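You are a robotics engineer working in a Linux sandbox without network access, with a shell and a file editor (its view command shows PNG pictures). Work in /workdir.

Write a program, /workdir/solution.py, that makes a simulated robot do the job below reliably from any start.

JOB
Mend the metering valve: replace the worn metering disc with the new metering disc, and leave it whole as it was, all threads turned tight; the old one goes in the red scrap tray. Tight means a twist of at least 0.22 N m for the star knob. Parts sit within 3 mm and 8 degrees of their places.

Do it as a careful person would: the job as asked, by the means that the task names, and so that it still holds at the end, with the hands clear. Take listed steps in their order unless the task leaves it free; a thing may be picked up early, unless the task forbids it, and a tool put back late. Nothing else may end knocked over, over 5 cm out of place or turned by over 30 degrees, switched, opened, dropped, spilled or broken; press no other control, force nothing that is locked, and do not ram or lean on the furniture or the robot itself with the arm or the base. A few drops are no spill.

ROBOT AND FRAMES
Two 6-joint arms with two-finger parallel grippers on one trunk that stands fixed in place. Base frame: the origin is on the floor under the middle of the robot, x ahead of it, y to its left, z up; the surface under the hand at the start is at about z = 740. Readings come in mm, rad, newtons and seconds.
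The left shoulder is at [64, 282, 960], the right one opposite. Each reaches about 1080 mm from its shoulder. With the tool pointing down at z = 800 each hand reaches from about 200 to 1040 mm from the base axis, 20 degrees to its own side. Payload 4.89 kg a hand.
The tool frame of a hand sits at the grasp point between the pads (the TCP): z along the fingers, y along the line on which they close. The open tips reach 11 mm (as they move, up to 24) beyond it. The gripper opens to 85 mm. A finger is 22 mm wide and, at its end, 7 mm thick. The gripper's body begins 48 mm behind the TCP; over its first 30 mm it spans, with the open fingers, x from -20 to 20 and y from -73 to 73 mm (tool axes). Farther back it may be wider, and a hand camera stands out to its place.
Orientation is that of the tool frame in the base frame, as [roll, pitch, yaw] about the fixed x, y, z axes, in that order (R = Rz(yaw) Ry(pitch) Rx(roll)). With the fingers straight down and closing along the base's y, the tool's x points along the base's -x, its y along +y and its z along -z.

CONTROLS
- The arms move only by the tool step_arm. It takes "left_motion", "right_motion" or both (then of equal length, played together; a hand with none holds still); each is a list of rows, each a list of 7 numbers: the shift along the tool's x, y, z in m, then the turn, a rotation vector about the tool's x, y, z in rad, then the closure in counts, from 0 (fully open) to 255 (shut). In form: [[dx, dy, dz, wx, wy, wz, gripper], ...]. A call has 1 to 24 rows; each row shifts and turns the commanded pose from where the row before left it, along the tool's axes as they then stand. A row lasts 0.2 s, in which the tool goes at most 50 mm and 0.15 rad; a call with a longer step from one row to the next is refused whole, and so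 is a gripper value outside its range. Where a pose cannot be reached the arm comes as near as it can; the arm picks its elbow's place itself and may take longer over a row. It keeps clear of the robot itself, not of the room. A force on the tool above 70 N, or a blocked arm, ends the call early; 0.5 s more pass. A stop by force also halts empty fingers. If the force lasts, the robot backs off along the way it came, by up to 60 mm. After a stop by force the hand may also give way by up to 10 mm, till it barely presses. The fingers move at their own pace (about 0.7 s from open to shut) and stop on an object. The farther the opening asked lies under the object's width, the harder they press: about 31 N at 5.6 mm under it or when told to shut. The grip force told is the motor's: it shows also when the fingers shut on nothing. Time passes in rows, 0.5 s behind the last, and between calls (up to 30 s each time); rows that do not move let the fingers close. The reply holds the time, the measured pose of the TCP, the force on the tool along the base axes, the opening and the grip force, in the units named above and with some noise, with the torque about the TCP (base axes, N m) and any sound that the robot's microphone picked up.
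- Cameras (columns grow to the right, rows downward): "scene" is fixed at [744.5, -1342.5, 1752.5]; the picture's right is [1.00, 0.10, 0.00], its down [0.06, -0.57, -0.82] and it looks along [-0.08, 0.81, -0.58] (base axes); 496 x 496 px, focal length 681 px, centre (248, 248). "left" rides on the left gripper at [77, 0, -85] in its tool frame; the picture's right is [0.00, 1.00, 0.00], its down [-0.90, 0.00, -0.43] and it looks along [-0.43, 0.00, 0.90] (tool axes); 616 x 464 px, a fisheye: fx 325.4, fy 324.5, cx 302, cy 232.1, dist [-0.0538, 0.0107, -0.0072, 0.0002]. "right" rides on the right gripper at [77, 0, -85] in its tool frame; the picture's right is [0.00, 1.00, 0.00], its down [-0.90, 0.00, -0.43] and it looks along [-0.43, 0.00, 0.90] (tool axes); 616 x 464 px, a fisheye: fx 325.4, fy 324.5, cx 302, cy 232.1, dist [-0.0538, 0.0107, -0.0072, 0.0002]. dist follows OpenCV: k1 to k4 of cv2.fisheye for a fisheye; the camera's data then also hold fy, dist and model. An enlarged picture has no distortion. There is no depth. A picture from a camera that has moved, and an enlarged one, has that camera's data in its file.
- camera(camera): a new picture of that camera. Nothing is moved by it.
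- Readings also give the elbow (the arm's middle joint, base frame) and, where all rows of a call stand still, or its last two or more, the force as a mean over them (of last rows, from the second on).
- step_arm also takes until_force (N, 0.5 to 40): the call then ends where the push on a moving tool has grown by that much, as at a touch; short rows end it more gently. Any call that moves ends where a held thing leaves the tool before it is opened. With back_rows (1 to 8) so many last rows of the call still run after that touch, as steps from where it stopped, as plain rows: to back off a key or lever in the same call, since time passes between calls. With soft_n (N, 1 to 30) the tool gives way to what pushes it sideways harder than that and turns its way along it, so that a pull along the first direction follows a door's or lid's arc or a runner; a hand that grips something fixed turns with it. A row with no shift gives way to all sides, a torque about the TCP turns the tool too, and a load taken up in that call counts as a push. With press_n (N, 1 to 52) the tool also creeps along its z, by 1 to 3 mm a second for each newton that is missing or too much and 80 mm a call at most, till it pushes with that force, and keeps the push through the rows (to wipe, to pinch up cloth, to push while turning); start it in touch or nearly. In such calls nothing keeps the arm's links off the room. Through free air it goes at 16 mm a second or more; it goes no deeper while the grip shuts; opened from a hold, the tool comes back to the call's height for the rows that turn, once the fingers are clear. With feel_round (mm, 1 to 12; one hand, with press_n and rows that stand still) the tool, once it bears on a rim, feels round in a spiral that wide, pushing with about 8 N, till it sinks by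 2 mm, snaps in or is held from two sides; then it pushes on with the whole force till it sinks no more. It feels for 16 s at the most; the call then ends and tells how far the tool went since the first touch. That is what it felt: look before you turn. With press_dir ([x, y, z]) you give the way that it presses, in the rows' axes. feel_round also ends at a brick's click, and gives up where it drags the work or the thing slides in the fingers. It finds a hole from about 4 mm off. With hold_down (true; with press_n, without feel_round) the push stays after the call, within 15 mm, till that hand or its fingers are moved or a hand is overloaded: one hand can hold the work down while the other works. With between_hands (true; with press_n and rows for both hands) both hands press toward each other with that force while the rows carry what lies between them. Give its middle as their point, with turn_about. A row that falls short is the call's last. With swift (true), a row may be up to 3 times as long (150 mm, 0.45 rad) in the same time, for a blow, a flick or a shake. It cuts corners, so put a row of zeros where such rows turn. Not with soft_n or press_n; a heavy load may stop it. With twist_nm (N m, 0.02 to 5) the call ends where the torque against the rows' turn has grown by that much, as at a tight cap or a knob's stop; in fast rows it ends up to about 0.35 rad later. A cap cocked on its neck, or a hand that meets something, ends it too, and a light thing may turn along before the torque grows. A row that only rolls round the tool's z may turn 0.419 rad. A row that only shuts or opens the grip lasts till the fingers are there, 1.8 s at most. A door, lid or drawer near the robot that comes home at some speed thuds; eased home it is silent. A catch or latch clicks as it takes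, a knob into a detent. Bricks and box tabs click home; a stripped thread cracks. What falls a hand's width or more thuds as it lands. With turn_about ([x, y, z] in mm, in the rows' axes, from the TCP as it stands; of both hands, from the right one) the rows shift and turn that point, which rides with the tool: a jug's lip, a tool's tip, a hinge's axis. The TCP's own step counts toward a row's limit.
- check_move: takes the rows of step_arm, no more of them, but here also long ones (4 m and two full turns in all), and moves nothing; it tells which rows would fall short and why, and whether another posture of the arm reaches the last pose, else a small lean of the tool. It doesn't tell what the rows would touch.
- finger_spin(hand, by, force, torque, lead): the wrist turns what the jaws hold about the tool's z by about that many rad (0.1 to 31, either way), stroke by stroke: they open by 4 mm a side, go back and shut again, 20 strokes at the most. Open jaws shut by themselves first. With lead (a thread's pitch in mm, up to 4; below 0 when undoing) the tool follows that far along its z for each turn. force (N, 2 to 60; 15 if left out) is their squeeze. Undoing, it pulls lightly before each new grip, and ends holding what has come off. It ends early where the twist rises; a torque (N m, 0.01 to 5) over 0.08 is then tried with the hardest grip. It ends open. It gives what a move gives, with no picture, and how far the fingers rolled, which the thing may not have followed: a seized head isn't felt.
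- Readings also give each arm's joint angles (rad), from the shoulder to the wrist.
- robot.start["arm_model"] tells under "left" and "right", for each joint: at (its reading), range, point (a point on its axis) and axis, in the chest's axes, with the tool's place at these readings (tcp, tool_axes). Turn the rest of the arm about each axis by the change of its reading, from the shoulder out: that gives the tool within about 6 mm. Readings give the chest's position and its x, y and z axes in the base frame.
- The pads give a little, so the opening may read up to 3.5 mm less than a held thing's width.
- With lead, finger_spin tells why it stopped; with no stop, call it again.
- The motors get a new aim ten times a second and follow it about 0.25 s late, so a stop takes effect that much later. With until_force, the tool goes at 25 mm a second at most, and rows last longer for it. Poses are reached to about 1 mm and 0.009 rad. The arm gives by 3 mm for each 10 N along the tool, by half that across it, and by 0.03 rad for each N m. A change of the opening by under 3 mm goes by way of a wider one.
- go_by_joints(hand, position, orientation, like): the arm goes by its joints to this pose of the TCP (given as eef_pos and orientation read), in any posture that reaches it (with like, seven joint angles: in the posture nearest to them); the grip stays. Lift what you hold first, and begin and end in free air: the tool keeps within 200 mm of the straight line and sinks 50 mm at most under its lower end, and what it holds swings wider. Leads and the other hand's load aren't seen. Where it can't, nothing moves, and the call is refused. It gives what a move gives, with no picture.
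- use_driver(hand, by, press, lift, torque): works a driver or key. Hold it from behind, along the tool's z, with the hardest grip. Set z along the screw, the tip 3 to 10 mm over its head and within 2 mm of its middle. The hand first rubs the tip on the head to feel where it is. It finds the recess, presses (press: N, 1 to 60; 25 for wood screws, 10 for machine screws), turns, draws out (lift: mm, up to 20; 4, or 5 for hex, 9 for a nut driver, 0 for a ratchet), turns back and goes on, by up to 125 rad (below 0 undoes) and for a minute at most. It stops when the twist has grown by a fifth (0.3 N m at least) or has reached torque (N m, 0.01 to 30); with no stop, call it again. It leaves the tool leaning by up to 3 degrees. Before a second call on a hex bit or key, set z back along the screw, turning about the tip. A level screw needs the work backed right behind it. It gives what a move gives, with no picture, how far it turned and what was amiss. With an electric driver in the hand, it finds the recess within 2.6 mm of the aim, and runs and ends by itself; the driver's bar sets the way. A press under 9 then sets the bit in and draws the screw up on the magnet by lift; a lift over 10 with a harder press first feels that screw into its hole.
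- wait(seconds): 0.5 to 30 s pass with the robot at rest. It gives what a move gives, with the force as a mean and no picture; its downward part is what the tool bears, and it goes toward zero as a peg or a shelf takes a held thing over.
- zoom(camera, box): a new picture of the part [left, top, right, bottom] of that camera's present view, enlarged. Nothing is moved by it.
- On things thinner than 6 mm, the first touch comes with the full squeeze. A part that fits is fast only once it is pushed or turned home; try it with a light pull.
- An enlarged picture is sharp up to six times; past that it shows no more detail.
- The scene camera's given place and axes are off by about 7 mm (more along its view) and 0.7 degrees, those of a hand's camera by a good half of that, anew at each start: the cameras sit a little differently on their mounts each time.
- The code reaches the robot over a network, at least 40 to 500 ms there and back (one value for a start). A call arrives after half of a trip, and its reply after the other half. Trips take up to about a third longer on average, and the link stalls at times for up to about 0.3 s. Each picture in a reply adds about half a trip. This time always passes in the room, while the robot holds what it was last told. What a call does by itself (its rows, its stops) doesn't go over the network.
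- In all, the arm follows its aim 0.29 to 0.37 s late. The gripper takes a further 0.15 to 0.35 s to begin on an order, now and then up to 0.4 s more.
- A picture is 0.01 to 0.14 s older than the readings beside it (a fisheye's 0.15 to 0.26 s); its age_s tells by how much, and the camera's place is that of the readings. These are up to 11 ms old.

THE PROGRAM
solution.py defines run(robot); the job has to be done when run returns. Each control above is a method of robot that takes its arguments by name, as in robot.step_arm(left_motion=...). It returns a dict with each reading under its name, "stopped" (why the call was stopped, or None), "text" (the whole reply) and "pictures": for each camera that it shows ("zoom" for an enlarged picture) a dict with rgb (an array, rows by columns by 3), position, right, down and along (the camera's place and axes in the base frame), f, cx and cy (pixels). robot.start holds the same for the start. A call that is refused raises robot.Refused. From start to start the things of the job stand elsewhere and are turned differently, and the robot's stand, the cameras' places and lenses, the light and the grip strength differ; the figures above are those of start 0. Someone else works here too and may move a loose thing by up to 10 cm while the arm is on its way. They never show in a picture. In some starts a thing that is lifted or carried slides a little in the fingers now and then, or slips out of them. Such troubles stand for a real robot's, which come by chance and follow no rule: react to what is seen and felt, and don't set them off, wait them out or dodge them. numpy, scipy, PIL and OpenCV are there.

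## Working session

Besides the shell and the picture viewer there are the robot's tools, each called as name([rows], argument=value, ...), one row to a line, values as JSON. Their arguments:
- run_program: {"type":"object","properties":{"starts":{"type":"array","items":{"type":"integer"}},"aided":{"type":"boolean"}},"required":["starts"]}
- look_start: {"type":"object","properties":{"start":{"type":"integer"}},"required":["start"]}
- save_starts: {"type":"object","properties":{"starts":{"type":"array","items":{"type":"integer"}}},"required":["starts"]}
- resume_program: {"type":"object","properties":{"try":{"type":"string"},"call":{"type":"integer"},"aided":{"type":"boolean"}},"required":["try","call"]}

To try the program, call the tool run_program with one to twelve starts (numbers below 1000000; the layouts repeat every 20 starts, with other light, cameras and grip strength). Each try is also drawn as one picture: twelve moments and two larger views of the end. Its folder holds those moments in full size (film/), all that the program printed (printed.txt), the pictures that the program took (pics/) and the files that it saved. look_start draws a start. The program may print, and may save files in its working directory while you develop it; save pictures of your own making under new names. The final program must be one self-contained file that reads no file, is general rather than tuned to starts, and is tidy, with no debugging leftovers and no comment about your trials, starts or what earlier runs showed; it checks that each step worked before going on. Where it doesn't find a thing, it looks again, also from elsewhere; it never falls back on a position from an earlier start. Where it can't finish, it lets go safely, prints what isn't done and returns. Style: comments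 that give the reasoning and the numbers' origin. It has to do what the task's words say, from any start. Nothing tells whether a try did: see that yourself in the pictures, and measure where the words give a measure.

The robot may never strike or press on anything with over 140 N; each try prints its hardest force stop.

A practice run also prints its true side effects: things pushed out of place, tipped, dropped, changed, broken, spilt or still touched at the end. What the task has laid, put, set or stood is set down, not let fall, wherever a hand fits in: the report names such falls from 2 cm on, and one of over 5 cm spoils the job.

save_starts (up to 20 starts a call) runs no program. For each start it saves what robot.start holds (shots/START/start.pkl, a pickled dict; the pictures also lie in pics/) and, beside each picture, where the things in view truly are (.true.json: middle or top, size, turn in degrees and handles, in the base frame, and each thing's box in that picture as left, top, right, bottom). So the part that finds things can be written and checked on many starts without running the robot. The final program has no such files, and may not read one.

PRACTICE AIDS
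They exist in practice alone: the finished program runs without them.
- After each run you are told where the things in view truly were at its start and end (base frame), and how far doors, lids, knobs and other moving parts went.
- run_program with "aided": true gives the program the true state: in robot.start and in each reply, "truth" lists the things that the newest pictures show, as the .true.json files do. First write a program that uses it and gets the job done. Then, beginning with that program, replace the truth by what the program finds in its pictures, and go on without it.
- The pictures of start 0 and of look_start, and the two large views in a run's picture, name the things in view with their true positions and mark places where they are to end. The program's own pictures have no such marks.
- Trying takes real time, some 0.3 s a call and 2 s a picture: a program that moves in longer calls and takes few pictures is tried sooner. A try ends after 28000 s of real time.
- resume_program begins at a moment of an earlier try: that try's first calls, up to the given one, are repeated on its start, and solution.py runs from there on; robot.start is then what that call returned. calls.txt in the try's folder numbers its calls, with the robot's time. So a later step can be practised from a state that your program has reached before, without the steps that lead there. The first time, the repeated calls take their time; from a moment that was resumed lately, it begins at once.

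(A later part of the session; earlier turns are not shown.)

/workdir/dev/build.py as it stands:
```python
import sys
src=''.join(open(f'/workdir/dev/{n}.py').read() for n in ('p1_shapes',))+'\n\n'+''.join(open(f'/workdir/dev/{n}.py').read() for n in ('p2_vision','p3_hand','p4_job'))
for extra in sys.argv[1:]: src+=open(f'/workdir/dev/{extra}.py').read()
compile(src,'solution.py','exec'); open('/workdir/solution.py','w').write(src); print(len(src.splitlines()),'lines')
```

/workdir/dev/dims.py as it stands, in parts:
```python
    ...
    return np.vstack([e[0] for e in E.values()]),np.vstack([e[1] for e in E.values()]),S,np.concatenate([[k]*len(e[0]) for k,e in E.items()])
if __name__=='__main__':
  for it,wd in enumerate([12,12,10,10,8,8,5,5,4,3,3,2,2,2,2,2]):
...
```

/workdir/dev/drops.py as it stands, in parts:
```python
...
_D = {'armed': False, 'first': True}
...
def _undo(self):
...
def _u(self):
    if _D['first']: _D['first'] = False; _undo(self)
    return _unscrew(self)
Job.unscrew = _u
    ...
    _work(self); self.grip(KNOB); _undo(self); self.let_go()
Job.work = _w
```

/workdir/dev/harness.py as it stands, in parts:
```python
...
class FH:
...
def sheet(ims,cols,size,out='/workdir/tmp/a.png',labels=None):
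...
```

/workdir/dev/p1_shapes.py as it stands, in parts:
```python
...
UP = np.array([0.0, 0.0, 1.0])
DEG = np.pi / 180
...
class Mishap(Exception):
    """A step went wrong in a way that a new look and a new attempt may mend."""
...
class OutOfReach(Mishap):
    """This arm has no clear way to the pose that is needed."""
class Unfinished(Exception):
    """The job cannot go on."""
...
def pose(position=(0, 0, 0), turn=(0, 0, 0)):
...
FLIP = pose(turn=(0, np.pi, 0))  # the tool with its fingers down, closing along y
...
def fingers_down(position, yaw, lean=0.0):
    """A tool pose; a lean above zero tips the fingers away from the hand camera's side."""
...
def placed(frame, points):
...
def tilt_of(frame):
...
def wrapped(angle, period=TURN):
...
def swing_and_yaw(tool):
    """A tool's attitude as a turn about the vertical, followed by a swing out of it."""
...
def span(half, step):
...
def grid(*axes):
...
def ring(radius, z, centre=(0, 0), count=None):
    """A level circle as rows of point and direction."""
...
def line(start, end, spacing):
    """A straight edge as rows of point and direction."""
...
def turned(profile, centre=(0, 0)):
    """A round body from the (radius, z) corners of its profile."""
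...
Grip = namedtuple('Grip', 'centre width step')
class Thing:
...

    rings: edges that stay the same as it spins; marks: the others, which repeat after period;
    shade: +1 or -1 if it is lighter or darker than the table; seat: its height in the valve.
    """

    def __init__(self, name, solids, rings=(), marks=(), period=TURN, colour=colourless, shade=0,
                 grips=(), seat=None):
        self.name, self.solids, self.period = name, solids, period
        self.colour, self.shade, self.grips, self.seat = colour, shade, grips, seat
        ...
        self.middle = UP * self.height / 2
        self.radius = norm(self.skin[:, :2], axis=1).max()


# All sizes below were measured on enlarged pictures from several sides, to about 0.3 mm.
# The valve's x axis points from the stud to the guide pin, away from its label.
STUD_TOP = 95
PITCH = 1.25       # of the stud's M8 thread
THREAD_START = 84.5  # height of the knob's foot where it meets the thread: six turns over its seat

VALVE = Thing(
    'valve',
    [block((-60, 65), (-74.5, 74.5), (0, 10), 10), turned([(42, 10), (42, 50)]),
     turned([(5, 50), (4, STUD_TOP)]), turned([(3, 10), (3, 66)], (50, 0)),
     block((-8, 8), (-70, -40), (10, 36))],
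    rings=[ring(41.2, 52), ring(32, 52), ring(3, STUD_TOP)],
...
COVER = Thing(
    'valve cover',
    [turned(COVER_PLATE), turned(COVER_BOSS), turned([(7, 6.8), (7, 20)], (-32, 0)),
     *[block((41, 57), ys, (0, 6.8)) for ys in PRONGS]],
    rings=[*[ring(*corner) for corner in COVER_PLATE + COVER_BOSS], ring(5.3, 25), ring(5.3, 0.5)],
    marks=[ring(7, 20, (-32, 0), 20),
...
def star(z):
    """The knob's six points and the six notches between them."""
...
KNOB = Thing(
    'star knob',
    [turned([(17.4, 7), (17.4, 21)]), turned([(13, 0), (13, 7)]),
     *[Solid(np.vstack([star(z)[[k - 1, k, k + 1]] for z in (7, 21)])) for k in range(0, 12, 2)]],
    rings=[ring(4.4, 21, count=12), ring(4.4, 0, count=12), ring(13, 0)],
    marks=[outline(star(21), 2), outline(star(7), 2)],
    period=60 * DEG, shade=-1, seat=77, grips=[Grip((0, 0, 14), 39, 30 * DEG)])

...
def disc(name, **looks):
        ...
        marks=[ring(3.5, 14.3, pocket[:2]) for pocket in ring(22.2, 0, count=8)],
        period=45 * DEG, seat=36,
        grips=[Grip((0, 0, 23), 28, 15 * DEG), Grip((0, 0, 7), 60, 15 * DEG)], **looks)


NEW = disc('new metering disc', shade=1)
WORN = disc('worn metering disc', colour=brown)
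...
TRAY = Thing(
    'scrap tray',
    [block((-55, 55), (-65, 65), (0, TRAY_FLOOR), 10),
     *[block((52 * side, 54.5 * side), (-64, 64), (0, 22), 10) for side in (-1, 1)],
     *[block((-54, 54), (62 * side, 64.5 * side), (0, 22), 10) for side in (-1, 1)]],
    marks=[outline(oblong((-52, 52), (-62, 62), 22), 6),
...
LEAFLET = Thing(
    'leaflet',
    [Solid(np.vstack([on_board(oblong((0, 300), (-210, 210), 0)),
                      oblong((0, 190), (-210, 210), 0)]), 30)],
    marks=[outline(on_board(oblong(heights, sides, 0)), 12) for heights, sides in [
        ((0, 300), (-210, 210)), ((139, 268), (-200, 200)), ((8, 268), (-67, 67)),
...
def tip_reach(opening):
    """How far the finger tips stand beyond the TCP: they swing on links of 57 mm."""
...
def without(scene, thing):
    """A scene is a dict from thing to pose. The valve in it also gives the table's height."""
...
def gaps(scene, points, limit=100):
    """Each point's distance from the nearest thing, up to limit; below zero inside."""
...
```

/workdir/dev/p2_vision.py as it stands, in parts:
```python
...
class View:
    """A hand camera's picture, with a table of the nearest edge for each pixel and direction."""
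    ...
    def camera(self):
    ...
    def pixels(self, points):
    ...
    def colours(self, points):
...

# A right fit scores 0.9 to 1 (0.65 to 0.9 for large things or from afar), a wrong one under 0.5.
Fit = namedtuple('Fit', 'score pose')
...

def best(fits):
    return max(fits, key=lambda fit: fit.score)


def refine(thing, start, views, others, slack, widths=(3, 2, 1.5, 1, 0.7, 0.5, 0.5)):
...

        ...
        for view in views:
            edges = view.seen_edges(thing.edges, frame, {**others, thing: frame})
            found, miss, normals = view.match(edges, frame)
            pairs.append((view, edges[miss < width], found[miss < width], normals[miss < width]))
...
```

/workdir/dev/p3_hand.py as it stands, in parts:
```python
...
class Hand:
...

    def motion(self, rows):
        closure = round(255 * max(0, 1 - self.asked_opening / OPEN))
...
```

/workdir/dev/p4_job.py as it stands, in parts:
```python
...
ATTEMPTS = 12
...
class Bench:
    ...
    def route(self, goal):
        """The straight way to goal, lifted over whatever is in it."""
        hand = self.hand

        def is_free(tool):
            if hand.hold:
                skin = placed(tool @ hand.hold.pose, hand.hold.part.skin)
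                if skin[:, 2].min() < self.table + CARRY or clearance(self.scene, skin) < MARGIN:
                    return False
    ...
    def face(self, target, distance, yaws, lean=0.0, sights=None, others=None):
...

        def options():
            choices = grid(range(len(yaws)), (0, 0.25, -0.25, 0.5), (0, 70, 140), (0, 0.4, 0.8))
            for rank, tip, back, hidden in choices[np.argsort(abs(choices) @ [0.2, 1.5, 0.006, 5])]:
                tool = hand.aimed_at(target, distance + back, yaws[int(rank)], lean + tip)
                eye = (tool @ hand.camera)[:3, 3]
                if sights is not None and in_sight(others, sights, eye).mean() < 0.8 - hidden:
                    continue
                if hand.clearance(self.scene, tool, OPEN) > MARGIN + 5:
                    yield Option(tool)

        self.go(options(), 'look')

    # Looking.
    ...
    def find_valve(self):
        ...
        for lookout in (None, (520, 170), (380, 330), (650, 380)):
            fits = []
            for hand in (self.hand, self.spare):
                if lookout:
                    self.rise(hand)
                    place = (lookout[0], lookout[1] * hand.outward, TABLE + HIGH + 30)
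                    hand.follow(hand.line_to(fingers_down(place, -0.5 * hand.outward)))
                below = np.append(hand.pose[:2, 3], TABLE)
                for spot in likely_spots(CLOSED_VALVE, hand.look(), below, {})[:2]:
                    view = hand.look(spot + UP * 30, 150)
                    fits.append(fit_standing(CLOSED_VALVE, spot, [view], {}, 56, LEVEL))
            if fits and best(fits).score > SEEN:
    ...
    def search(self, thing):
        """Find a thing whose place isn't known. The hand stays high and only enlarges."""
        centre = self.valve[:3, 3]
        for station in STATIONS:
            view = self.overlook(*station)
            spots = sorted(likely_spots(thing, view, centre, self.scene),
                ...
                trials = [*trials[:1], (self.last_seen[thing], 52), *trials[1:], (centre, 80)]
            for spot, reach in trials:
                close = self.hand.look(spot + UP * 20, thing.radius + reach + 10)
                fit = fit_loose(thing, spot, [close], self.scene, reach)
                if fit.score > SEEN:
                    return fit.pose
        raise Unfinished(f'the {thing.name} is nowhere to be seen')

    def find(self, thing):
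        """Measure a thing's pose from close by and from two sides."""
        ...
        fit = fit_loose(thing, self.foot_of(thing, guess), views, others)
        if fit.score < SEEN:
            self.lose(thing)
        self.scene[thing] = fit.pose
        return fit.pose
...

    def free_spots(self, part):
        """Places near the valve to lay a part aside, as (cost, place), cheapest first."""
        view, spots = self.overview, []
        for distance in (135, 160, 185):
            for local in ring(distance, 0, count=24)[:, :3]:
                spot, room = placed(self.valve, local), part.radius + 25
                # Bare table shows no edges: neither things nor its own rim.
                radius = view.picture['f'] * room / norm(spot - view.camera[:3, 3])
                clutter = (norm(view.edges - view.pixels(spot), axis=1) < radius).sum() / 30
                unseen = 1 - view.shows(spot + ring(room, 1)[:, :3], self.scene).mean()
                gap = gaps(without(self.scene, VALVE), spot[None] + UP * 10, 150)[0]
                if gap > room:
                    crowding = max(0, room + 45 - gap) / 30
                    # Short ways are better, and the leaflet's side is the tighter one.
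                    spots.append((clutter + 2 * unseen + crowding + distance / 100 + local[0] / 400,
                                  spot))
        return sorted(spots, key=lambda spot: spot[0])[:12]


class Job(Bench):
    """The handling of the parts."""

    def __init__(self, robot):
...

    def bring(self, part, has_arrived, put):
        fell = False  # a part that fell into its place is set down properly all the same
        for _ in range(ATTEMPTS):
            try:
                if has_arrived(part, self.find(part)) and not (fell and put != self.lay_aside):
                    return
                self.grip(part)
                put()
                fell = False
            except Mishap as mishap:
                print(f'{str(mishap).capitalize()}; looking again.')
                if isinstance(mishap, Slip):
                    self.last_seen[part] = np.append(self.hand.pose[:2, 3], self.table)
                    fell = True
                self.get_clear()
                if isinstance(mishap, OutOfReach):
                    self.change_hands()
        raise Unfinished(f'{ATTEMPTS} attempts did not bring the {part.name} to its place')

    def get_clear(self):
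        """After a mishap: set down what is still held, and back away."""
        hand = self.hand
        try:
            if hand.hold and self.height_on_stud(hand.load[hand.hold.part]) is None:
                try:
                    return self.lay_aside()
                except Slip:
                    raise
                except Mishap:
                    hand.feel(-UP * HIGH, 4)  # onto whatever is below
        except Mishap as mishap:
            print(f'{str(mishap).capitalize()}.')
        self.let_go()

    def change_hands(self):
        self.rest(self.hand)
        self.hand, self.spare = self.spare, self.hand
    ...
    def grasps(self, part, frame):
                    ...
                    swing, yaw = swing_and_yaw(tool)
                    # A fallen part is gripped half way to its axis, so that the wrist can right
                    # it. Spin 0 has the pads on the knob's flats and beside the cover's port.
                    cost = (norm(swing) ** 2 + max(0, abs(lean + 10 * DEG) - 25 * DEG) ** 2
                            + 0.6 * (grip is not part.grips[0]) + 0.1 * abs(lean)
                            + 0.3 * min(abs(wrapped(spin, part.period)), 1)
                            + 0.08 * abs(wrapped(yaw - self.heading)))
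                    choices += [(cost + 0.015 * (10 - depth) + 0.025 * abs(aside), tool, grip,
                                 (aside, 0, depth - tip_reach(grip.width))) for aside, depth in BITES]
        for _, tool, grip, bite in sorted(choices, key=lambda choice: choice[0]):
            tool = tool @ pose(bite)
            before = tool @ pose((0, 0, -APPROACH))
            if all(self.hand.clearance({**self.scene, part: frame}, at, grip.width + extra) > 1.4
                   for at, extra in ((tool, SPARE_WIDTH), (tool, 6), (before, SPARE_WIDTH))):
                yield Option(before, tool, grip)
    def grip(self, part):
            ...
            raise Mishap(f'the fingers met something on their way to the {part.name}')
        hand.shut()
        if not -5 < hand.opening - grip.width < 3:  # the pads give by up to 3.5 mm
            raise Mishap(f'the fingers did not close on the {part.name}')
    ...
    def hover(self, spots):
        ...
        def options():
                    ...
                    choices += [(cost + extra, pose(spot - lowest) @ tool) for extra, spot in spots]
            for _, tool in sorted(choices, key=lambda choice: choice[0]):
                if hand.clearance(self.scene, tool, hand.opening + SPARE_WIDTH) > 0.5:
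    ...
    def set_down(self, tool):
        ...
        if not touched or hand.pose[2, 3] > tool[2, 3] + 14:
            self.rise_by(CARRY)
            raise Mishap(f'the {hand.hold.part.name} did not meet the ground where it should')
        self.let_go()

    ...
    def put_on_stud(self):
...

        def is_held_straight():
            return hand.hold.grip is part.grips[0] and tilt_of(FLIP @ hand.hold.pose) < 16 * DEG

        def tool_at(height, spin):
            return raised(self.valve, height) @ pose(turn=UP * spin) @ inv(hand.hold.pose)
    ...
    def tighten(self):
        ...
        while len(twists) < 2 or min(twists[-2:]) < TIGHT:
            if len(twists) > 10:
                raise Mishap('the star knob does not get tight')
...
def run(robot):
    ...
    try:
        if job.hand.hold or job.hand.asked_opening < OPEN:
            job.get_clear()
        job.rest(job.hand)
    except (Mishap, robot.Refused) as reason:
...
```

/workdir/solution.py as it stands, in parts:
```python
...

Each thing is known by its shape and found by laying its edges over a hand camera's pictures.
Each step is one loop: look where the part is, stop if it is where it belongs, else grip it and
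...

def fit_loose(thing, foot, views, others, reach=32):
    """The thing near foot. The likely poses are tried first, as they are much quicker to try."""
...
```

View /workdir/tmp/a.png

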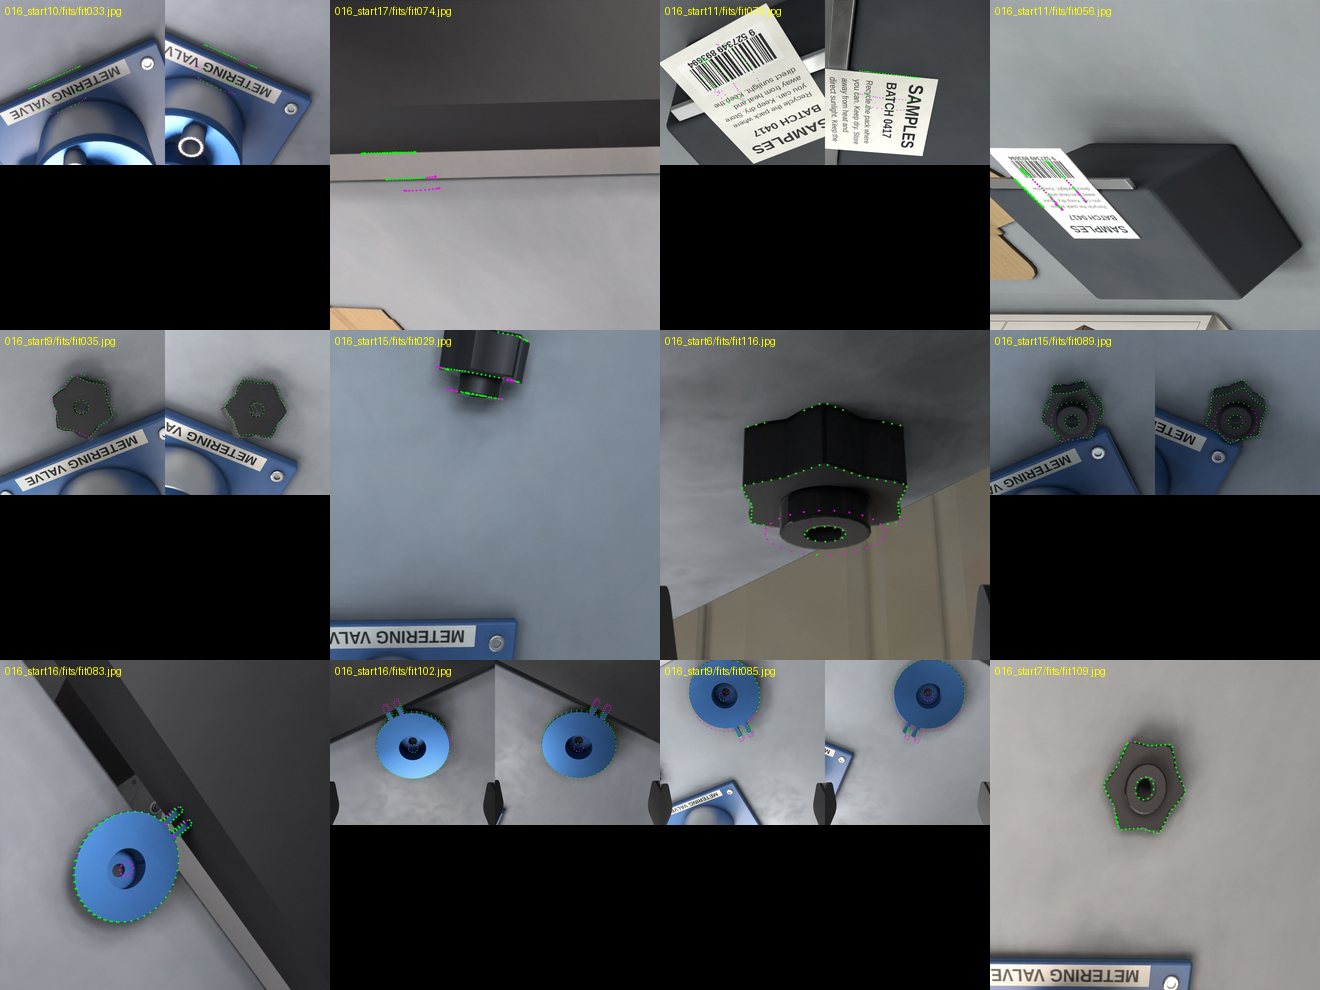

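```bash
cd /workdir && nproc && cp solution.py tmp/sol016.py && cat > dev/replay.py <<'E'
# replay a recorded run through the program that made it and collect the inputs of its fits
import sys,os,pickle,cv2,numpy as np
sol,run_=sys.argv[1:3]; rec=pickle.load(open(f'/workdir/runs/{run_}/rec.pkl','rb'))
os.makedirs(f'/workdir/tmp/rp/{run_}',exist_ok=True); os.chdir(f'/workdir/tmp/rp/{run_}')
def un(r):
    r=dict(r)
    if r.get('pictures'): r['pictures']={k:{**p,'png':p['rgb'],'rgb':cv2.imdecode(p['rgb'],1)} for k,p in r['pictures'].items()}
    return r
class R:
    Refused=type('Refused',(Exception,),{}); start=un(rec[0][2]); i=0
    def __getattr__(s,name):
        def call(**k):
            R.i+=1; assert rec[R.i][0]==name,(R.i,name,rec[R.i][0]); return un(rec[R.i][2])
        return call
G={'__name__':'s'}; exec(open(sol).read(),G); G['_CAP']=1e9; cases=[]
fl=G['fit_loose']
def w(th,foot,views,others,reach=32):
    fit=fl(th,foot,views,others,reach)
    cases.append(dict(run=run_,n=G['_T']['v'],thing=th.name,foot=foot,reach=reach,others={t.name:f for t,f in others.items()},score=fit.score,pose=fit.pose,truth=G['_T']['truth'].get(G['_NAMES'].get(th.name,th.name)),
      views=[dict(pic={k:v for k,v in x.picture.items() if k!='rgb'},tool=list(x.fingers.values())[0],opening=x.hand.opening,mount=x.hand.mount) for x in views]))
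    return fit
G['fit_loose']=w
try: G['_run'](G['_Spy'](R()))
except BaseException as e: print(run_,repr(e))
os.makedirs('/workdir/tmp/cases',exist_ok=True); pickle.dump(cases,open(f'/workdir/tmp/cases/{run_}.pkl','wb')); print(run_,len(cases),R.i,len(rec))
E
time (ls runs | grep ^016 | OMP_NUM_THREADS=1 OPENBLAS_NUM_THREADS=1 xargs -P $(nproc) -I{} sh -c 'python dev/replay.py /workdir/tmp/sol016.py {} | grep -v "^\["')
```

```text
2
016_start11 13 404 405
016_start10 24 719 720
016_start12 29 407 408
016_start13 20 323 324
016_start14 32 445 446
016_start15 32 447 448
016_start17 26 921 922
Still running in the background as job /tmp/bash_jobs.1000/bdb7cd3509c7 (pid 4190).
```

```bash
cd /workdir/runs && awk '/^\[(19[0-9]|20[0-8])/' 016_start6/log.txt | grep -v "fit_leaflet" | sed -e 's/ mid \[[^]]*\]//' | cut -c1-170 | head -24; echo; awk '/^\[(18[5-9]|19[0-5])/' 016_start7/log.txt | sed -e 's/ mid \[[^]]*\]//'| cut -c1-190 | tail -9; echo;  awk '/^\[(34[0-7])/' 016_start6/log.txt | sed -e 's/ mid \[[^]]*\]//'| cut -c1-190 | tail -7; echo; awk '/^\[(25[6-9]|26[0-3])/' 016_start7/log.txt | sed -e 's/ mid \[[^]]*\]//'| cut -c1-190 | tail -7
```

```text
[190  445.0]  fit_loose fit053 scrap tray 0.88 [406.7,-122.0,740.2] tilt 0.0 yaw 71.1 0.8s  | true c [406.0, -122.0, 751.0] z [740.0, 762.0] tilt 0 yaw -109.0
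[190  445.0] > grip worn metering disc
[192  452.9]     l 17r c33  p[440.2,-99.2,813.8] q6 2.42 w74.0 f[0.0,-0.3,-0.1] tq[0.0,0.0,0.01] 
[193  452.9]  best_fit fit054 worn metering disc 0.96 [447.5,-58.3,774.0] tilt 172.2 yaw -12.0 0.1s  | true c [448.0, -61.0, 758.0] z [736.0, 779.0] tilt 172 yaw 39.0
[194  457.2]     l 12r c33 {'until_force': 6} p[445.1,-71.1,780.2] q6 2.40 w74.0 f[0.2,0.5,-0.4] tq[0.0,-0.02,-0.01] 
[195  459.7]     l  2r c255  p[445.1,-71.3,780.4] q6 2.40 w59.4 f[-0.3,0.2,1.6] tq[0.06,-0.04,-0.04] 
[195  459.7] < grip hold [-5.7,-0.2,13.4] axis [0.765,0.004,0.644] grip 60 tool tilt 42
[195  459.7] > discard
[195  459.7] > lift
[196  461.5]     l  4r c255 {'until_force': 15} p[445.1,-72.0,795.4] q6 2.40 w59.4 f[0.1,0.0,-1.3] tq[-0.01,-0.01,0.02] 
[198  467.6]     l 24r c255  p[432.8,-117.3,826.1] q6 0.42 w59.4 f[0.2,-0.3,-1.0] tq[-0.01,-0.04,-0.01] 
[199  469.6]     l  5r c255  p[430.9,-121.0,819.9] q6 0.21 w59.4 f[0.2,-0.1,-1.0] tq[0.0,0.0,0.03] 
[200  469.6]  fit_standing fit055 scrap tray 0.48 [419.6,-114.0,740.2] tilt 0.0 yaw 92.5 1.2s  | true c [406.0, -122.0, 751.0] z [740.0, 762.0] tilt 0 yaw -109.0
[200  469.6]  fit_standing fit056 scrap tray 0.48 [419.6,-114.0,740.2] tilt 0.0 yaw 92.5 3.4s  | true c [406.0, -122.0, 751.0] z [740.0, 762.0] tilt 0 yaw -109.0
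[200  469.6] PRINT The scrap tray is no longer where it was; looking again.
[200  469.6] > get_clear
[200  469.6] > lay_aside
[200  469.6] > lift
[201  474.3]     l  4r c255 {'until_force': 15} p[431.0,-121.3,834.5] q6 0.21 w59.4 f[0.0,0.6,-2.2] tq[0.01,0.0,-0.01] 
[203  479.9]     l 20r c255  p[565.5,-85.8,818.1] q6 1.69 w59.4 f[0.7,0.0,-0.2] tq[0.0,-0.05,0.01] 
[203  479.9] > set_down
[204  485.5]     l 24r c255 {'until_force': 3} p[566.1,-83.9,777.7] q6 1.68 w58.7 f[0.5,0.3,-0.9] tq[-0.01,-0.03,0.0] stopped in row 23 (left hand): the force on the tool
[204  485.5] > let_go
[205  489.2]     l 12r c37  p[574.9,-43.7,864.2] q6 1.52 w72.8 f[-0.1,0.0,-0.1] tq[0.0,0.03,0.01] 

[190  379.2]  fit_loose fit053 scrap tray 0.83 [453.1,-195.4,739.5] tilt 0.0 yaw 112.8 2.3s  | true c [453.0, -195.0, 751.0] z [740.0, 762.0] tilt 0 yaw -67.0
[190  379.2] > grip worn metering disc
[192  387.6]     r 24r c33  p[418.9,-121.8,813.3] q6 -2.73 w73.9 f[-0.3,-0.5,0.2] tq[-0.02,-0.02,0.0] 
[193  388.5]     r  1r c33  p[418.8,-121.8,813.5] q6 -2.73 w73.9 f[0.2,0.0,0.2] tq[-0.01,0.01,-0.03] 
[194  388.5]  best_fit fit054 worn metering disc 0.85 [381.2,-127.4,771.4] tilt 132.7 yaw 127.2 0.1s  | true c [392.0, -131.0, 760.0] z [721.0, 800.0] tilt 133 yaw 61.0
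[195  391.7]     r 12r c33 {'until_force': 6} p[400.3,-124.3,791.1] q6 -2.72 w73.9 f[0.1,0.6,0.2] tq[0.01,0.0,-0.01] stopped in row 10 (right hand): the force on the tool changed by as much 
[195  391.7] PRINT The fingers met something on their way to the worn metering disc; looking again.
[195  391.7] > get_clear
[195  391.7] > let_go

[344  780.5]  fit_loose fit091 star knob 0.99 [442.9,160.0,740.8] tilt 0.7 yaw 60.3 1.0s  | true c [443.0, 160.0, 750.0] z [740.0, 761.0] tilt 0 yaw -119.0
[344  780.5] > grip star knob
[346  785.9]     l 11r c96  p[443.7,159.9,812.8] q6 0.31 w53.2 f[0.1,0.0,-0.1] tq[0.0,0.03,-0.02] 
[347  785.9]  best_fit fit092 star knob 0.00 [442.9,160.0,740.8] tilt 0.0 yaw 60.3 0.0s  | true c [480.0, 194.0, 750.0] z [740.0, 761.0] tilt 0 yaw -120.0
[347  785.9] PRINT The star knob is no longer where it was; looking again.
[347  785.9] > get_clear
[347  785.9] > let_go

[260  517.3]  fit_loose fit073 new metering disc 0.95 [475.8,76.5,746.9] tilt 11.4 yaw 1.5 0.6s  | true c [474.0, 79.0, 761.0] z [737.0, 786.0] tilt 11 yaw -134.0
[260  517.3] > grip new metering disc
[262  522.0]     r 11r c129  p[474.7,92.2,829.4] q6 0.73 w41.8 f[-0.1,0.5,-0.1] tq[-0.01,0.01,0.02] 
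[263  522.0]  best_fit fit074 new metering disc 0.02 [475.8,76.2,746.9] tilt 11.3 yaw 1.6 0.1s  | true c [495.0, 175.0, 756.0] z [740.0, 772.0] tilt 0 yaw -134.0
[263  522.0] PRINT The new metering disc is no longer where it was; looking again.
[263  522.0] > get_clear
[263  522.0] > let_go
```

```bash
cd /workdir && cat /tmp/bash_jobs.1000/bdb7cd3509c7/stdout | tail -6 && cat > dev/cases.py <<'E'
exec(open('/workdir/dev/harness.py').read())
import glob
TH={t.name:t for t in (VALVE,COVER,KNOB,NEW,WORN,TRAY,LEAFLET)}
def load(pat='*'):
    return [c for f in sorted(glob.glob(f'/workdir/tmp/cases/{pat}.pkl')) for c in pickle.load(open(f,'rb'))]
def views_of(c):
    out=[]
    for v in c['views']:
        h=FH(); h.mount=v['mount']; h.pose=v['tool']; h.opening=v['opening']
        out.append(View({**v['pic'],'rgb':cv2.imdecode(v['pic']['png'],1)},h))
    return out
def others_of(c): return {TH[n]:f for n,f in c['others'].items()}
def verdict(c,fit):
    t=c['truth']; th=TH[c['thing']]
    e=norm(placed(fit.pose,th.middle)[:2]-t['centre'][:2]); ok=e<(16 if th is COVER else 8)
    return 'right' if ok and abs(tilt_of(fit.pose)/DEG-t['tilt'])<12 else 'misori' if ok else 'wrong'
E
cat > dev/t_meas.py <<'E'
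exec(open('/workdir/dev/cases.py').read())
C=load()
for name,zs,rs in (('star knob',np.arange(-2,7.1,0.5),np.arange(7,14,0.25)),('valve cover',np.arange(-2,22.1,0.5),np.arange(10,18,0.25)),('valve cover',np.arange(-2,26.1,0.5),np.arange(3,7,0.25))):
    S=np.zeros((len(zs),len(rs))); n=0
    for c in C:
        if c['thing']==name and len(c['views'])==2 and c['truth']['tilt']==180 and c['score']>0.8 and verdict(c,Fit(0,c['pose']))=='right' and n<24:
            for v in views_of(c):
                n+=1
                for i,z in enumerate(zs):
                    for j,r in enumerate(rs): S[i,j]+=np.exp(-(v.match(ring(r,z,count=36),c['pose'])[1]/0.3)**2).mean()
    S/=n; pk=(S==ndimage.maximum_filter(S,5))
    print(name,n,sorted([(round(S[i,j],2),rs[j],zs[i]) for i,j in zip(*np.nonzero(pk))],reverse=True)[:4])
g=[]
for c in C:
    if c['thing']=='star knob' and c['score']>0.7 and verdict(c,Fit(0,c['pose']))!='wrong':
        for v in views_of(c)[:1]: g.append(np.percentile(v.colours(placed(c['pose'],KNOB.core))[1],45))
print(len(g),np.percentile(g,[0,50,90,100]))
E
python dev/t_meas.py 2>&1 | sed 's/np.float64//g'
```

```text
016_start17 26 921 922
016_start18 33 444 445
016_start16 43 507 508
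016_start6 37 488 489
016_start7 36 480 481
016_start9 34 453 454
star knob 12 [((0.89), (9.5), (0.5)), ((0.55), (11.0), (4.0)), ((0.54), (10.0), (7.0)), ((0.45), (7.0), (6.5))]
valve cover 22 [((0.91), (15.25), (0.0)), ((0.45), (13.25), (8.5)), ((0.39), (11.75), (9.0)), ((0.37), (15.25), (14.5))]
valve cover 22 [((0.98), (5.25), (19.0)), ((0.13), (6.5), (1.5)), ((0.13), (5.5), (-1.0))]
80 [ 22.94999695  51.5        143.45499725 169.94999695]
```

```bash
cd /workdir && cat > dev/t_meas.py <<'E'
exec(open('/workdir/dev/cases.py').read())
C=load(); g=[]
for c in C:
    if c['thing']=='star knob' and c['score']>0.7 and verdict(c,Fit(0,c['pose']))!='wrong':
        v=views_of(c)[0]; g.append((np.percentile(v.colours(placed(c['pose'],KNOB.core))[1],45),c['run'][4:],c['n'],v.rgb))
g.sort(key=lambda x:-x[0]); print([round(x[0]) for x in g[:24]])
sheet([x[3] for x in g[:18:3]],6,200,labels=[x[1:3] for x in g[:18:3]])
E
python dev/t_meas.py
```

```text
[170, 167, 166, 165, 164, 163, 154, 148, 143, 138, 134, 128, 127, 127, 120, 98, 91, 85, 80, 78, 72, 69, 69, 67]
```

View /workdir/tmp/a.png

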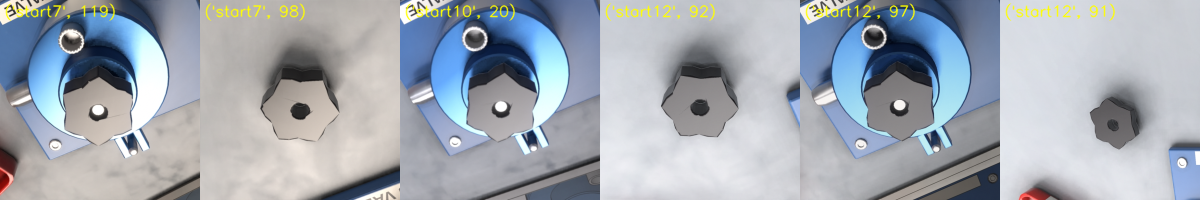

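```bash
cd /workdir && cat > dev/edit.py <<'E'
def sub(f,a,b,n=1):
    s=open(f).read(); assert s.count(a)>=1,(f,a); open(f,'w').write(s.replace(a,b,n))
def between(f,a,b,new):
    s=open(f).read(); i=s.index(a); j=s.index(b,i); open(f,'w').write(s[:i]+new+s[j:])
p1,p2,p3,p4=[f'/workdir/dev/{n}.py' for n in ('p1_shapes','p2_vision','p3_hand','p4_job')]
E
python - <<'E'
exec(open('/workdir/dev/edit.py').read())
# shapes
sub(p1,"""    shade: +1 or -1 if it is lighter or darker than the table; seat: its height in the valve.
""","""    shade: +1 or -1 if it is lighter or darker than the table; seat: its height in the valve;
    wall: points round the foot and round the top of a side on which it can lie.
""")
sub(p1,"grips=(), seat=None):","grips=(), seat=None, wall=None):")
sub(p1,"self.name, self.solids, self.period = name, solids, period","self.name, self.solids, self.period, self.wall = name, solids, period, wall")
sub(p1,"""        self.radius = norm(self.skin[:, :2], axis=1).max()
""","""        self.radius = norm(self.skin[:, :2], axis=1).max()

    def flanks(self, eye):
        \"\"\"The two lines along its wall that bound its outline; they count the more, the more it
        is seen from the side, where all other edges run one way and would match any stripes.\"\"\"
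        if self.wall is None:
            return []
        feet, tops = self.wall
        bearing = np.angle((feet[:, :2] - eye[:2]) @ [1, 1j] / (-eye[:2] @ [1, 1j]))
        spacing = 0.2 * (norm(eye) / norm(eye[:2])) ** 4
        return [line(feet[k], tops[k], spacing) for k in (bearing.argmin(), bearing.argmax())]
""")
sub(p1,"ring(5.3, 25), ring(5.3, 0.5)],","ring(5.3, 25), ring(15.2, 0)],")
sub(p1,"turned([(13, 0), (13, 7)])","turned([(9.5, 0), (9.5, 7)])")
sub(p1,"ring(13, 0)],","ring(9.5, 0.3)],")
sub(p1,"""    period=60 * DEG, shade=-1, seat=77, grips=[Grip((0, 0, 14), 39, 30 * DEG)])""",
"""    period=60 * DEG, shade=-1, seat=77, wall=(star(8), star(20)),
    grips=[Grip((0, 0, 14), 39, 30 * DEG)])""")
sub(p1,"period=45 * DEG, seat=36,","period=45 * DEG, seat=36, wall=[ring(30, z)[:, :3] for z in (1, 13)],")
sub(p2,"""        edges = view.seen_edges(thing.edges, frame, {**others, thing: frame})
        share =""","""        flanks = thing.flanks(placed(inv(frame), view.camera[:3, 3]))
        edges = view.seen_edges(np.vstack([thing.edges, *flanks]), frame, {**others, thing: frame})
        share =""")
E
cat > dev/t_cases.py <<'E'
exec(open('/workdir/dev/cases.py').read())
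import multiprocessing as mp
mode=sys.argv[1]; C=[c for c in load(sys.argv[2] if len(sys.argv)>2 else '*') if c['thing']!='scrap tray' and c['truth']]
def one(c):
    th=TH[c['thing']]; V=views_of(c); O=others_of(c); t=time.time()
    fit=Fit(agreement(th,c['pose'],V,O),c['pose']) if mode=='score' else fit_loose(th,c['foot'],V,O,c['reach'])
    return c['thing'].split()[-1],len(V),verdict(c,fit),round(float(fit.score),2),c['run'][9:]+'/'+str(c['n']),c['truth']['tilt'],round(time.time()-t,1)
if mode!='score': C=[c for c in C if (c['truth']['tilt']>3 or c['score']<0.88 or verdict(c,Fit(0,c['pose']))!='right') and (c['thing']=='star knob' or c['n']%3==0)]
R=mp.Pool(2).map(one,C,1)
for k in sorted({r[:3] for r in R}):
    v=sorted([r[3:] for r in R if r[:3]==k],reverse=k[2]!='right'); print(k,len(v),*[f'{a}:{b}@{c}' for a,b,c,d in v[:6]],'maxtime',max(x[3] for x in v))
E
time OMP_NUM_THREADS=1 OPENBLAS_NUM_THREADS=1 python dev/t_cases.py score
```

```text
('cover', 1, 'right') 20 0.81:16/37@43 0.86:12/39@40 0.88:18/41@30 0.91:16/83@180 0.91:18/77@0 0.91:7/41@0 maxtime 0.0
('cover', 1, 'wrong') 9 0.31:18/39@30 0.28:16/85@180 0.26:16/88@180 0.26:16/84@180 0.2:16/78@180 0.13:16/79@180 maxtime 0.0
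('cover', 2, 'misori') 1 0.59:9/85@180 maxtime 0.0
('cover', 2, 'right') 74 0.76:16/102@180 0.77:16/104@180 0.77:16/106@180 0.77:16/94@180 0.77:16/96@180 0.78:16/100@180 maxtime 0.0
('cover', 2, 'wrong') 1 0.05:16/76@180 maxtime 0.0
('disc', 1, 'right') 29 0.79:16/19@0 0.81:12/66@0 0.81:9/22@0 0.83:13/22@0 0.83:9/67@0 0.84:12/21@0 maxtime 0.0
('disc', 1, 'wrong') 1 0.2:16/45@0 maxtime 0.0
('disc', 2, 'right') 51 0.95:12/55@0 0.95:6/78@0 0.96:12/67@0 0.96:18/69@0 0.96:7/45@0 0.96:7/52@133 maxtime 0.0
('knob', 1, 'misori') 6 0.99:7/109@180 0.97:14/31@180 0.96:13/34@180 0.88:15/88@180 0.85:6/34@180 0.67:6/114@180 maxtime 0.0
('knob', 1, 'right') 10 0.34:15/29@90 0.64:18/93@90 0.95:16/31@0 0.96:12/33@0 0.97:14/90@90 0.97:6/102@0 maxtime 0.0
('knob', 1, 'wrong') 29 0.68:10/32@180 0.52:10/82@180 0.4:17/52@180 0.4:17/41@180 0.4:17/30@180 0.4:17/141@180 maxtime 0.0
('knob', 2, 'misori') 1 0.84:9/35@37 maxtime 0.0
('knob', 2, 'right') 63 0.96:15/93@0 0.98:15/89@180 0.98:6/39@0 0.99:13/37@90 0.99:14/34@90 0.99:14/36@0 maxtime 0.0
('knob', 2, 'wrong') 25 0.56:11/79@90 0.51:10/33@180 0.45:10/83@180 0.37:17/108@180 0.37:10/95@180 0.36:11/68@90 maxtime 0.0
real	0m57.201s
user	1m45.062s
sys	0m6.669s
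```

```bash
cd /workdir && time OMP_NUM_THREADS=1 OPENBLAS_NUM_THREADS=1 timeout 570 python dev/t_cases.py fit
```

```text
('cover', 1, 'right') 4 0.85:12/39@40 0.94:7/93@6 0.96:16/93@180 0.97:15/72@7 maxtime 6.8
('cover', 1, 'wrong') 3 0.23:16/78@180 0.22:18/39@30 0.21:16/84@180 maxtime 8.0
('cover', 2, 'right') 12 0.76:16/102@180 0.77:16/108@180 0.77:16/96@180 0.93:18/42@30 0.94:13/63@7 0.95:13/45@7 maxtime 20.4
('disc', 1, 'right') 8 0.81:12/66@0 0.84:12/21@0 0.84:17/18@0 0.85:18/21@0 0.94:7/51@133 0.95:12/48@25 maxtime 3.0
('disc', 1, 'wrong') 1 0.2:16/45@0 maxtime 3.2
('disc', 2, 'right') 2 0.97:14/51@131 1.0:18/51@180 maxtime 5.3
('knob', 1, 'misori') 4 0.99:7/109@180 0.96:14/31@180 0.94:13/34@180 0.88:15/88@180 maxtime 0.2
('knob', 1, 'right') 6 0.78:18/93@90 0.85:6/114@180 0.92:15/29@90 0.93:6/34@180 0.96:14/90@90 1.0:9/34@37 maxtime 2.2
('knob', 1, 'wrong') 29 0.57:10/32@180 0.48:10/31@180 0.46:10/82@180 0.43:11/56@90 0.42:17/41@180 0.41:17/74@180 maxtime 2.6
('knob', 2, 'misori') 1 0.85:9/35@37 maxtime 0.4
('knob', 2, 'right') 15 0.96:13/37@90 0.98:15/89@180 0.99:14/34@90 0.99:14/91@90 0.99:15/91@90 0.99:18/94@90 maxtime 4.1
('knob', 2, 'wrong') 25 0.59:11/79@90 0.52:10/33@180 0.47:11/68@90 0.45:17/108@180 0.38:10/83@180 0.36:11/57@90 maxtime 3.8
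real	3m39.573s
user	6m51.844s
sys	0m1.918s
```

```bash
cd /workdir && python - <<'E'
exec(open('/workdir/dev/edit.py').read())
between(p2,"# A right fit scores","\n\n\ndef best(","""# A right fit scores 0.9 to 1, or 0.6 to 0.9 for large things and from afar; a wrong one gets up
# to 0.6. The hand only goes to a part that is well over that.
Fit = namedtuple('Fit', 'score pose')
SURE, GOOD, SEEN = 0.9, 0.7, 0.55""")
sub(p4,"""            for spot, reach in trials:
                close = self.hand.look(spot + UP * 20, thing.radius + reach + 10)
                fit = fit_loose(thing, spot, [close], self.scene, reach)
                if fit.score > SEEN:
                    return fit.pose
""","""            fits = []
            for spot, reach in trials:
                close = self.hand.look(spot + UP * 20, thing.radius + reach + 10)
                fits.append(fit_loose(thing, spot, [close], self.scene, reach))
                if fits[-1].score > GOOD:
                    return fits[-1].pose
            doubtful += [fit for fit in fits if fit.score > SEEN]
        if doubtful:
            return best(doubtful).pose
""")
sub(p4,"""        centre = self.valve[:3, 3]
        for station in STATIONS:
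            view""","""        centre, doubtful = self.valve[:3, 3], []
        for station in STATIONS:
            view""")
sub(p4,"""            fits = []
            for spot, reach in trials:
                close = self.hand.look(spot + UP * 20, thing.radius + reach + 10)
                fits.append(fit_loose(thing, spot, [close], self.scene, reach))
                if fits[-1].score > GOOD:
                    return fits[-1].pose
            doubtful += [fit for fit in fits if fit.score > SEEN]
        if doubtful:
            return best(doubtful).pose
""","""            for spot, reach in trials:
                close = self.hand.look(spot + UP * 20, thing.radius + reach + 10)
                fits.append(fit_loose(thing, spot, [close], self.scene, reach))
                if fits[-1].score > thing.pass_mark:
                    return fits[-1].pose
        if fits and best(fits).score > SEEN:
            return best(fits).pose  # a close look will tell
""")
sub(p4,"centre, doubtful = self.valve","centre, fits = self.valve")
sub(p4,"fits[-1].score > thing.pass_mark:","fits[-1].score > pass_mark(thing):")
sub(p4,"""        if fit.score < SEEN:
            self.lose(thing)
        self.scene[thing] = fit.pose""","""        if fit.score < pass_mark(thing):
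            self.lose(thing)
        self.scene[thing] = fit.pose""")
between(p2,"# A right fit scores","\n\n\ndef best(","""# A right fit scores 0.9 to 1, or 0.6 to 0.9 for large things and from afar.
Fit = namedtuple('Fit', 'score pose')
SURE, SEEN = 0.9, 0.55


def pass_mark(thing):
    \"\"\"A wrong fit stays under 0.5; of a small part that may lie any way up, under 0.6.\"\"\"
    return 0.7 if thing.grips else SEEN""")

between(p4,"    def free_spots(self, part):","\n\nclass Job","""    def free_spots(self, part):
        \"\"\"Places near the valve to lay a part aside, as (cost, place), cheapest first.\"\"\"
        view, spots, room = self.overview, [], part.radius + 25
        for distance in (120, 145, 170, 195):
            for local in ring(distance, 0, count=24)[:, :3]:
                spot = placed(self.valve, local)
                if gaps(self.scene, spot[None] + UP * 10)[0] < room:
                    continue
                # Bare table shows no edges: neither things nor its own rim.
                radius = view.picture['f'] * room / norm(spot - view.camera[:3, 3])
                clutter = (norm(view.edges - view.pixels(spot), axis=1) < radius).sum() / 30
                unseen = 1 - view.shows(spot + ring(room, 1)[:, :3], self.scene).mean()
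                crowding = 1 - gaps(without(self.scene, VALVE), spot[None] + UP * 10)[0] / 100
                # A knob that falls on the valve rolls far, so it is kept on the side that faces
                # away from the table's edge. The others go where the arm has most room.
                side = -local[0] / 60 if part is KNOB else abs(local[0]) / 200
                spots.append((clutter + 2 * unseen + 3 * crowding + distance / 100 + side, spot))
        return sorted(spots, key=lambda spot: spot[0])[:12]
""")

between(p4,"    def bring(self, part","    def change_hands","""    def bring(self, part, has_arrived, put):
        mishap, fell = None, False
        for _ in range(ATTEMPTS):
            try:
                self.get_clear()
                if isinstance(mishap, OutOfReach):
                    self.change_hands()
                mishap = None
                # A part that fell into its final place is still set down there properly.
                if has_arrived(part, self.find(part)) and not (fell and put != self.lay_aside):
                    return
                self.grip(part)
                put()
                fell = False
            except Mishap as error:
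                print(f'{str(error).capitalize()}; trying again.')
                mishap = error
                if isinstance(error, Slip):
                    self.last_seen[part] = np.append(self.hand.pose[:2, 3], self.table)
                    fell = True
        raise Unfinished(f'{ATTEMPTS} attempts did not bring the {part.name} to its place')

    def get_clear(self):
        \"\"\"After a mishap: set down what is still held, and back away.\"\"\"
        hand = self.hand
        if hand.hold and self.height_on_stud(hand.load[hand.hold.part]) is None:
            try:
                self.lay_aside()
            except Slip:
                raise
            except Mishap:
                hand.feel(-UP * HIGH, 4)  # onto whatever is below
        if hand.asked_opening < OPEN:
            self.let_go()

""")
sub(p4,"""        if job.hand.hold or job.hand.asked_opening < OPEN:
            job.get_clear()
""","""        job.get_clear()
""")
between(p4,"                    # A fallen part is gripped half way","        for _, tool, grip, bite","""                    # A fallen part is gripped half way to its axis, so that the wrist can right
                    # it, and so that it then hangs from the fingers. Spin 0 has the pads on the
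                    # knob's flats and beside the cover's port.
                    ahead = placed(inv(tool) @ frame, part.middle)[2]
                    cost = (norm(swing) ** 2 + max(0, abs(lean + 10 * DEG) - 25 * DEG) ** 2
                            + 0.1 * abs(lean) + 0.1 * max(0, -ahead - 10)
                            + 0.6 * (grip is not part.grips[0])
                            + 0.3 * abs(wrapped(spin, part.period)).clip(0, 1)
                            + 0.08 * abs(wrapped(yaw - self.heading)))
                    for aside, depth in BITES:
                        choices.append((cost + 0.015 * (10 - depth) + 0.025 * abs(aside), tool,
                                        grip, (aside, 0, depth - tip_reach(grip.width))))
""")
sub(p4,"""        hand.shut()
        if not -5""","""        if norm(hand.pose[:3, 3] - tool[:3, 3]) > 6:
            raise OutOfReach(f'the arm fell short of the {part.name}')
        hand.shut()
        if not -5""")
between(p4,"        def options():\n            choices = []\n            for lean in span(70","            for _, tool in sorted(choices","""        def options():
            choices, yaw = [], swing_and_yaw(hand.pose)[1]
            for lean, turn in grid(span(70 * DEG, 5 * DEG), ASIDE):
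                tool = fingers_down((0, 0, 0), yaw + turn, lean)
                frame = tool @ held
                lowest = [*placed(frame, part.middle)[:2], placed(frame, part.skin)[:, 2].min()]
                # Past 100 degrees it would fall on its back again. It is then laid flat, but
                # turned, so that the next grip can come from another side.
                tilt = min(tilt_of(frame), 100 * DEG)
                cost = 12 * tilt + 2 * abs(lean) + 0.5 * abs(turn - 1.5 * (tilt == 100 * DEG))
                choices += [(cost + extra, pose(spot - lowest) @ tool) for extra, spot in spots]
""")
sub(p4,"""            self.rise_by(CARRY)
            raise Mishap(f'the {hand.hold.part.name} did not meet""","""            self.rise_by(CARRY)
            self.overview = hand.look()  # so that another place is chosen
            raise Mishap(f'the {hand.hold.part.name} did not meet""")
sub(p4,"""        hand = self.hand
        self.lift()
        for _ in range(3):
            tray =""","""        hand = self.hand
        if not hand.holds_straight():
            return self.lay_aside()  # and take it anew from there
        self.lift()
        for _ in range(3):
            tray =""")
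sub(p4,"""        def is_held_straight():
            return hand.hold.grip is part.grips[0] and tilt_of(FLIP @ hand.hold.pose) < 16 * DEG

""","")
sub(p4,"is_held_straight()","hand.holds_straight()",5)
sub(p3,"""    def motion(self, rows):""","""    def holds_straight(self):
        \"\"\"Whether it has the part by its first grip and about along its axis.\"\"\"
        part, held, grip = self.hold
        return grip is part.grips[0] and tilt_of(FLIP @ held) < 16 * DEG

    def motion(self, rows):""")
sub(p4,"""        \"\"\"On its seat the knob's twist grows by about 0.08 N m with each nudge.\"\"\"""",
"""        \"\"\"On its seat the knob's twist grows by about 0.08 N m with each nudge. Pads that bear
        on its points slip off them first, so it may take many more than five.\"\"\"""")
sub(p4,"if len(twists) > 10:","if len(twists) > 20:")
# hooks: keep the fits' inputs
sub('/workdir/dev/drops.py',"    if _D['first']: _D['first'] = False; _undo(self)\n","")
sub('/workdir/dev/drops.py',"Job.work = _w","")
E
grep -n "def overlook" -A8 dev/p4_job.py; python dev/build.py hooks drops
```

```text
178:    def overlook(self, aim, yaw, lean):
179-        """Take an overview from high up, and note where the leaflet stands."""
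180-        self.face(placed(self.valve, aim), 400, self.heading + yaw + ASIDE, lean)
181-        self.overview = self.hand.look()
182-        fit = fit_leaflet(self.overview, without(self.scene, LEAFLET))
183-        if fit.score > SEEN:
184-            self.scene[LEAFLET] = fit.pose
185-        return self.overview
186-
1598 lines
```

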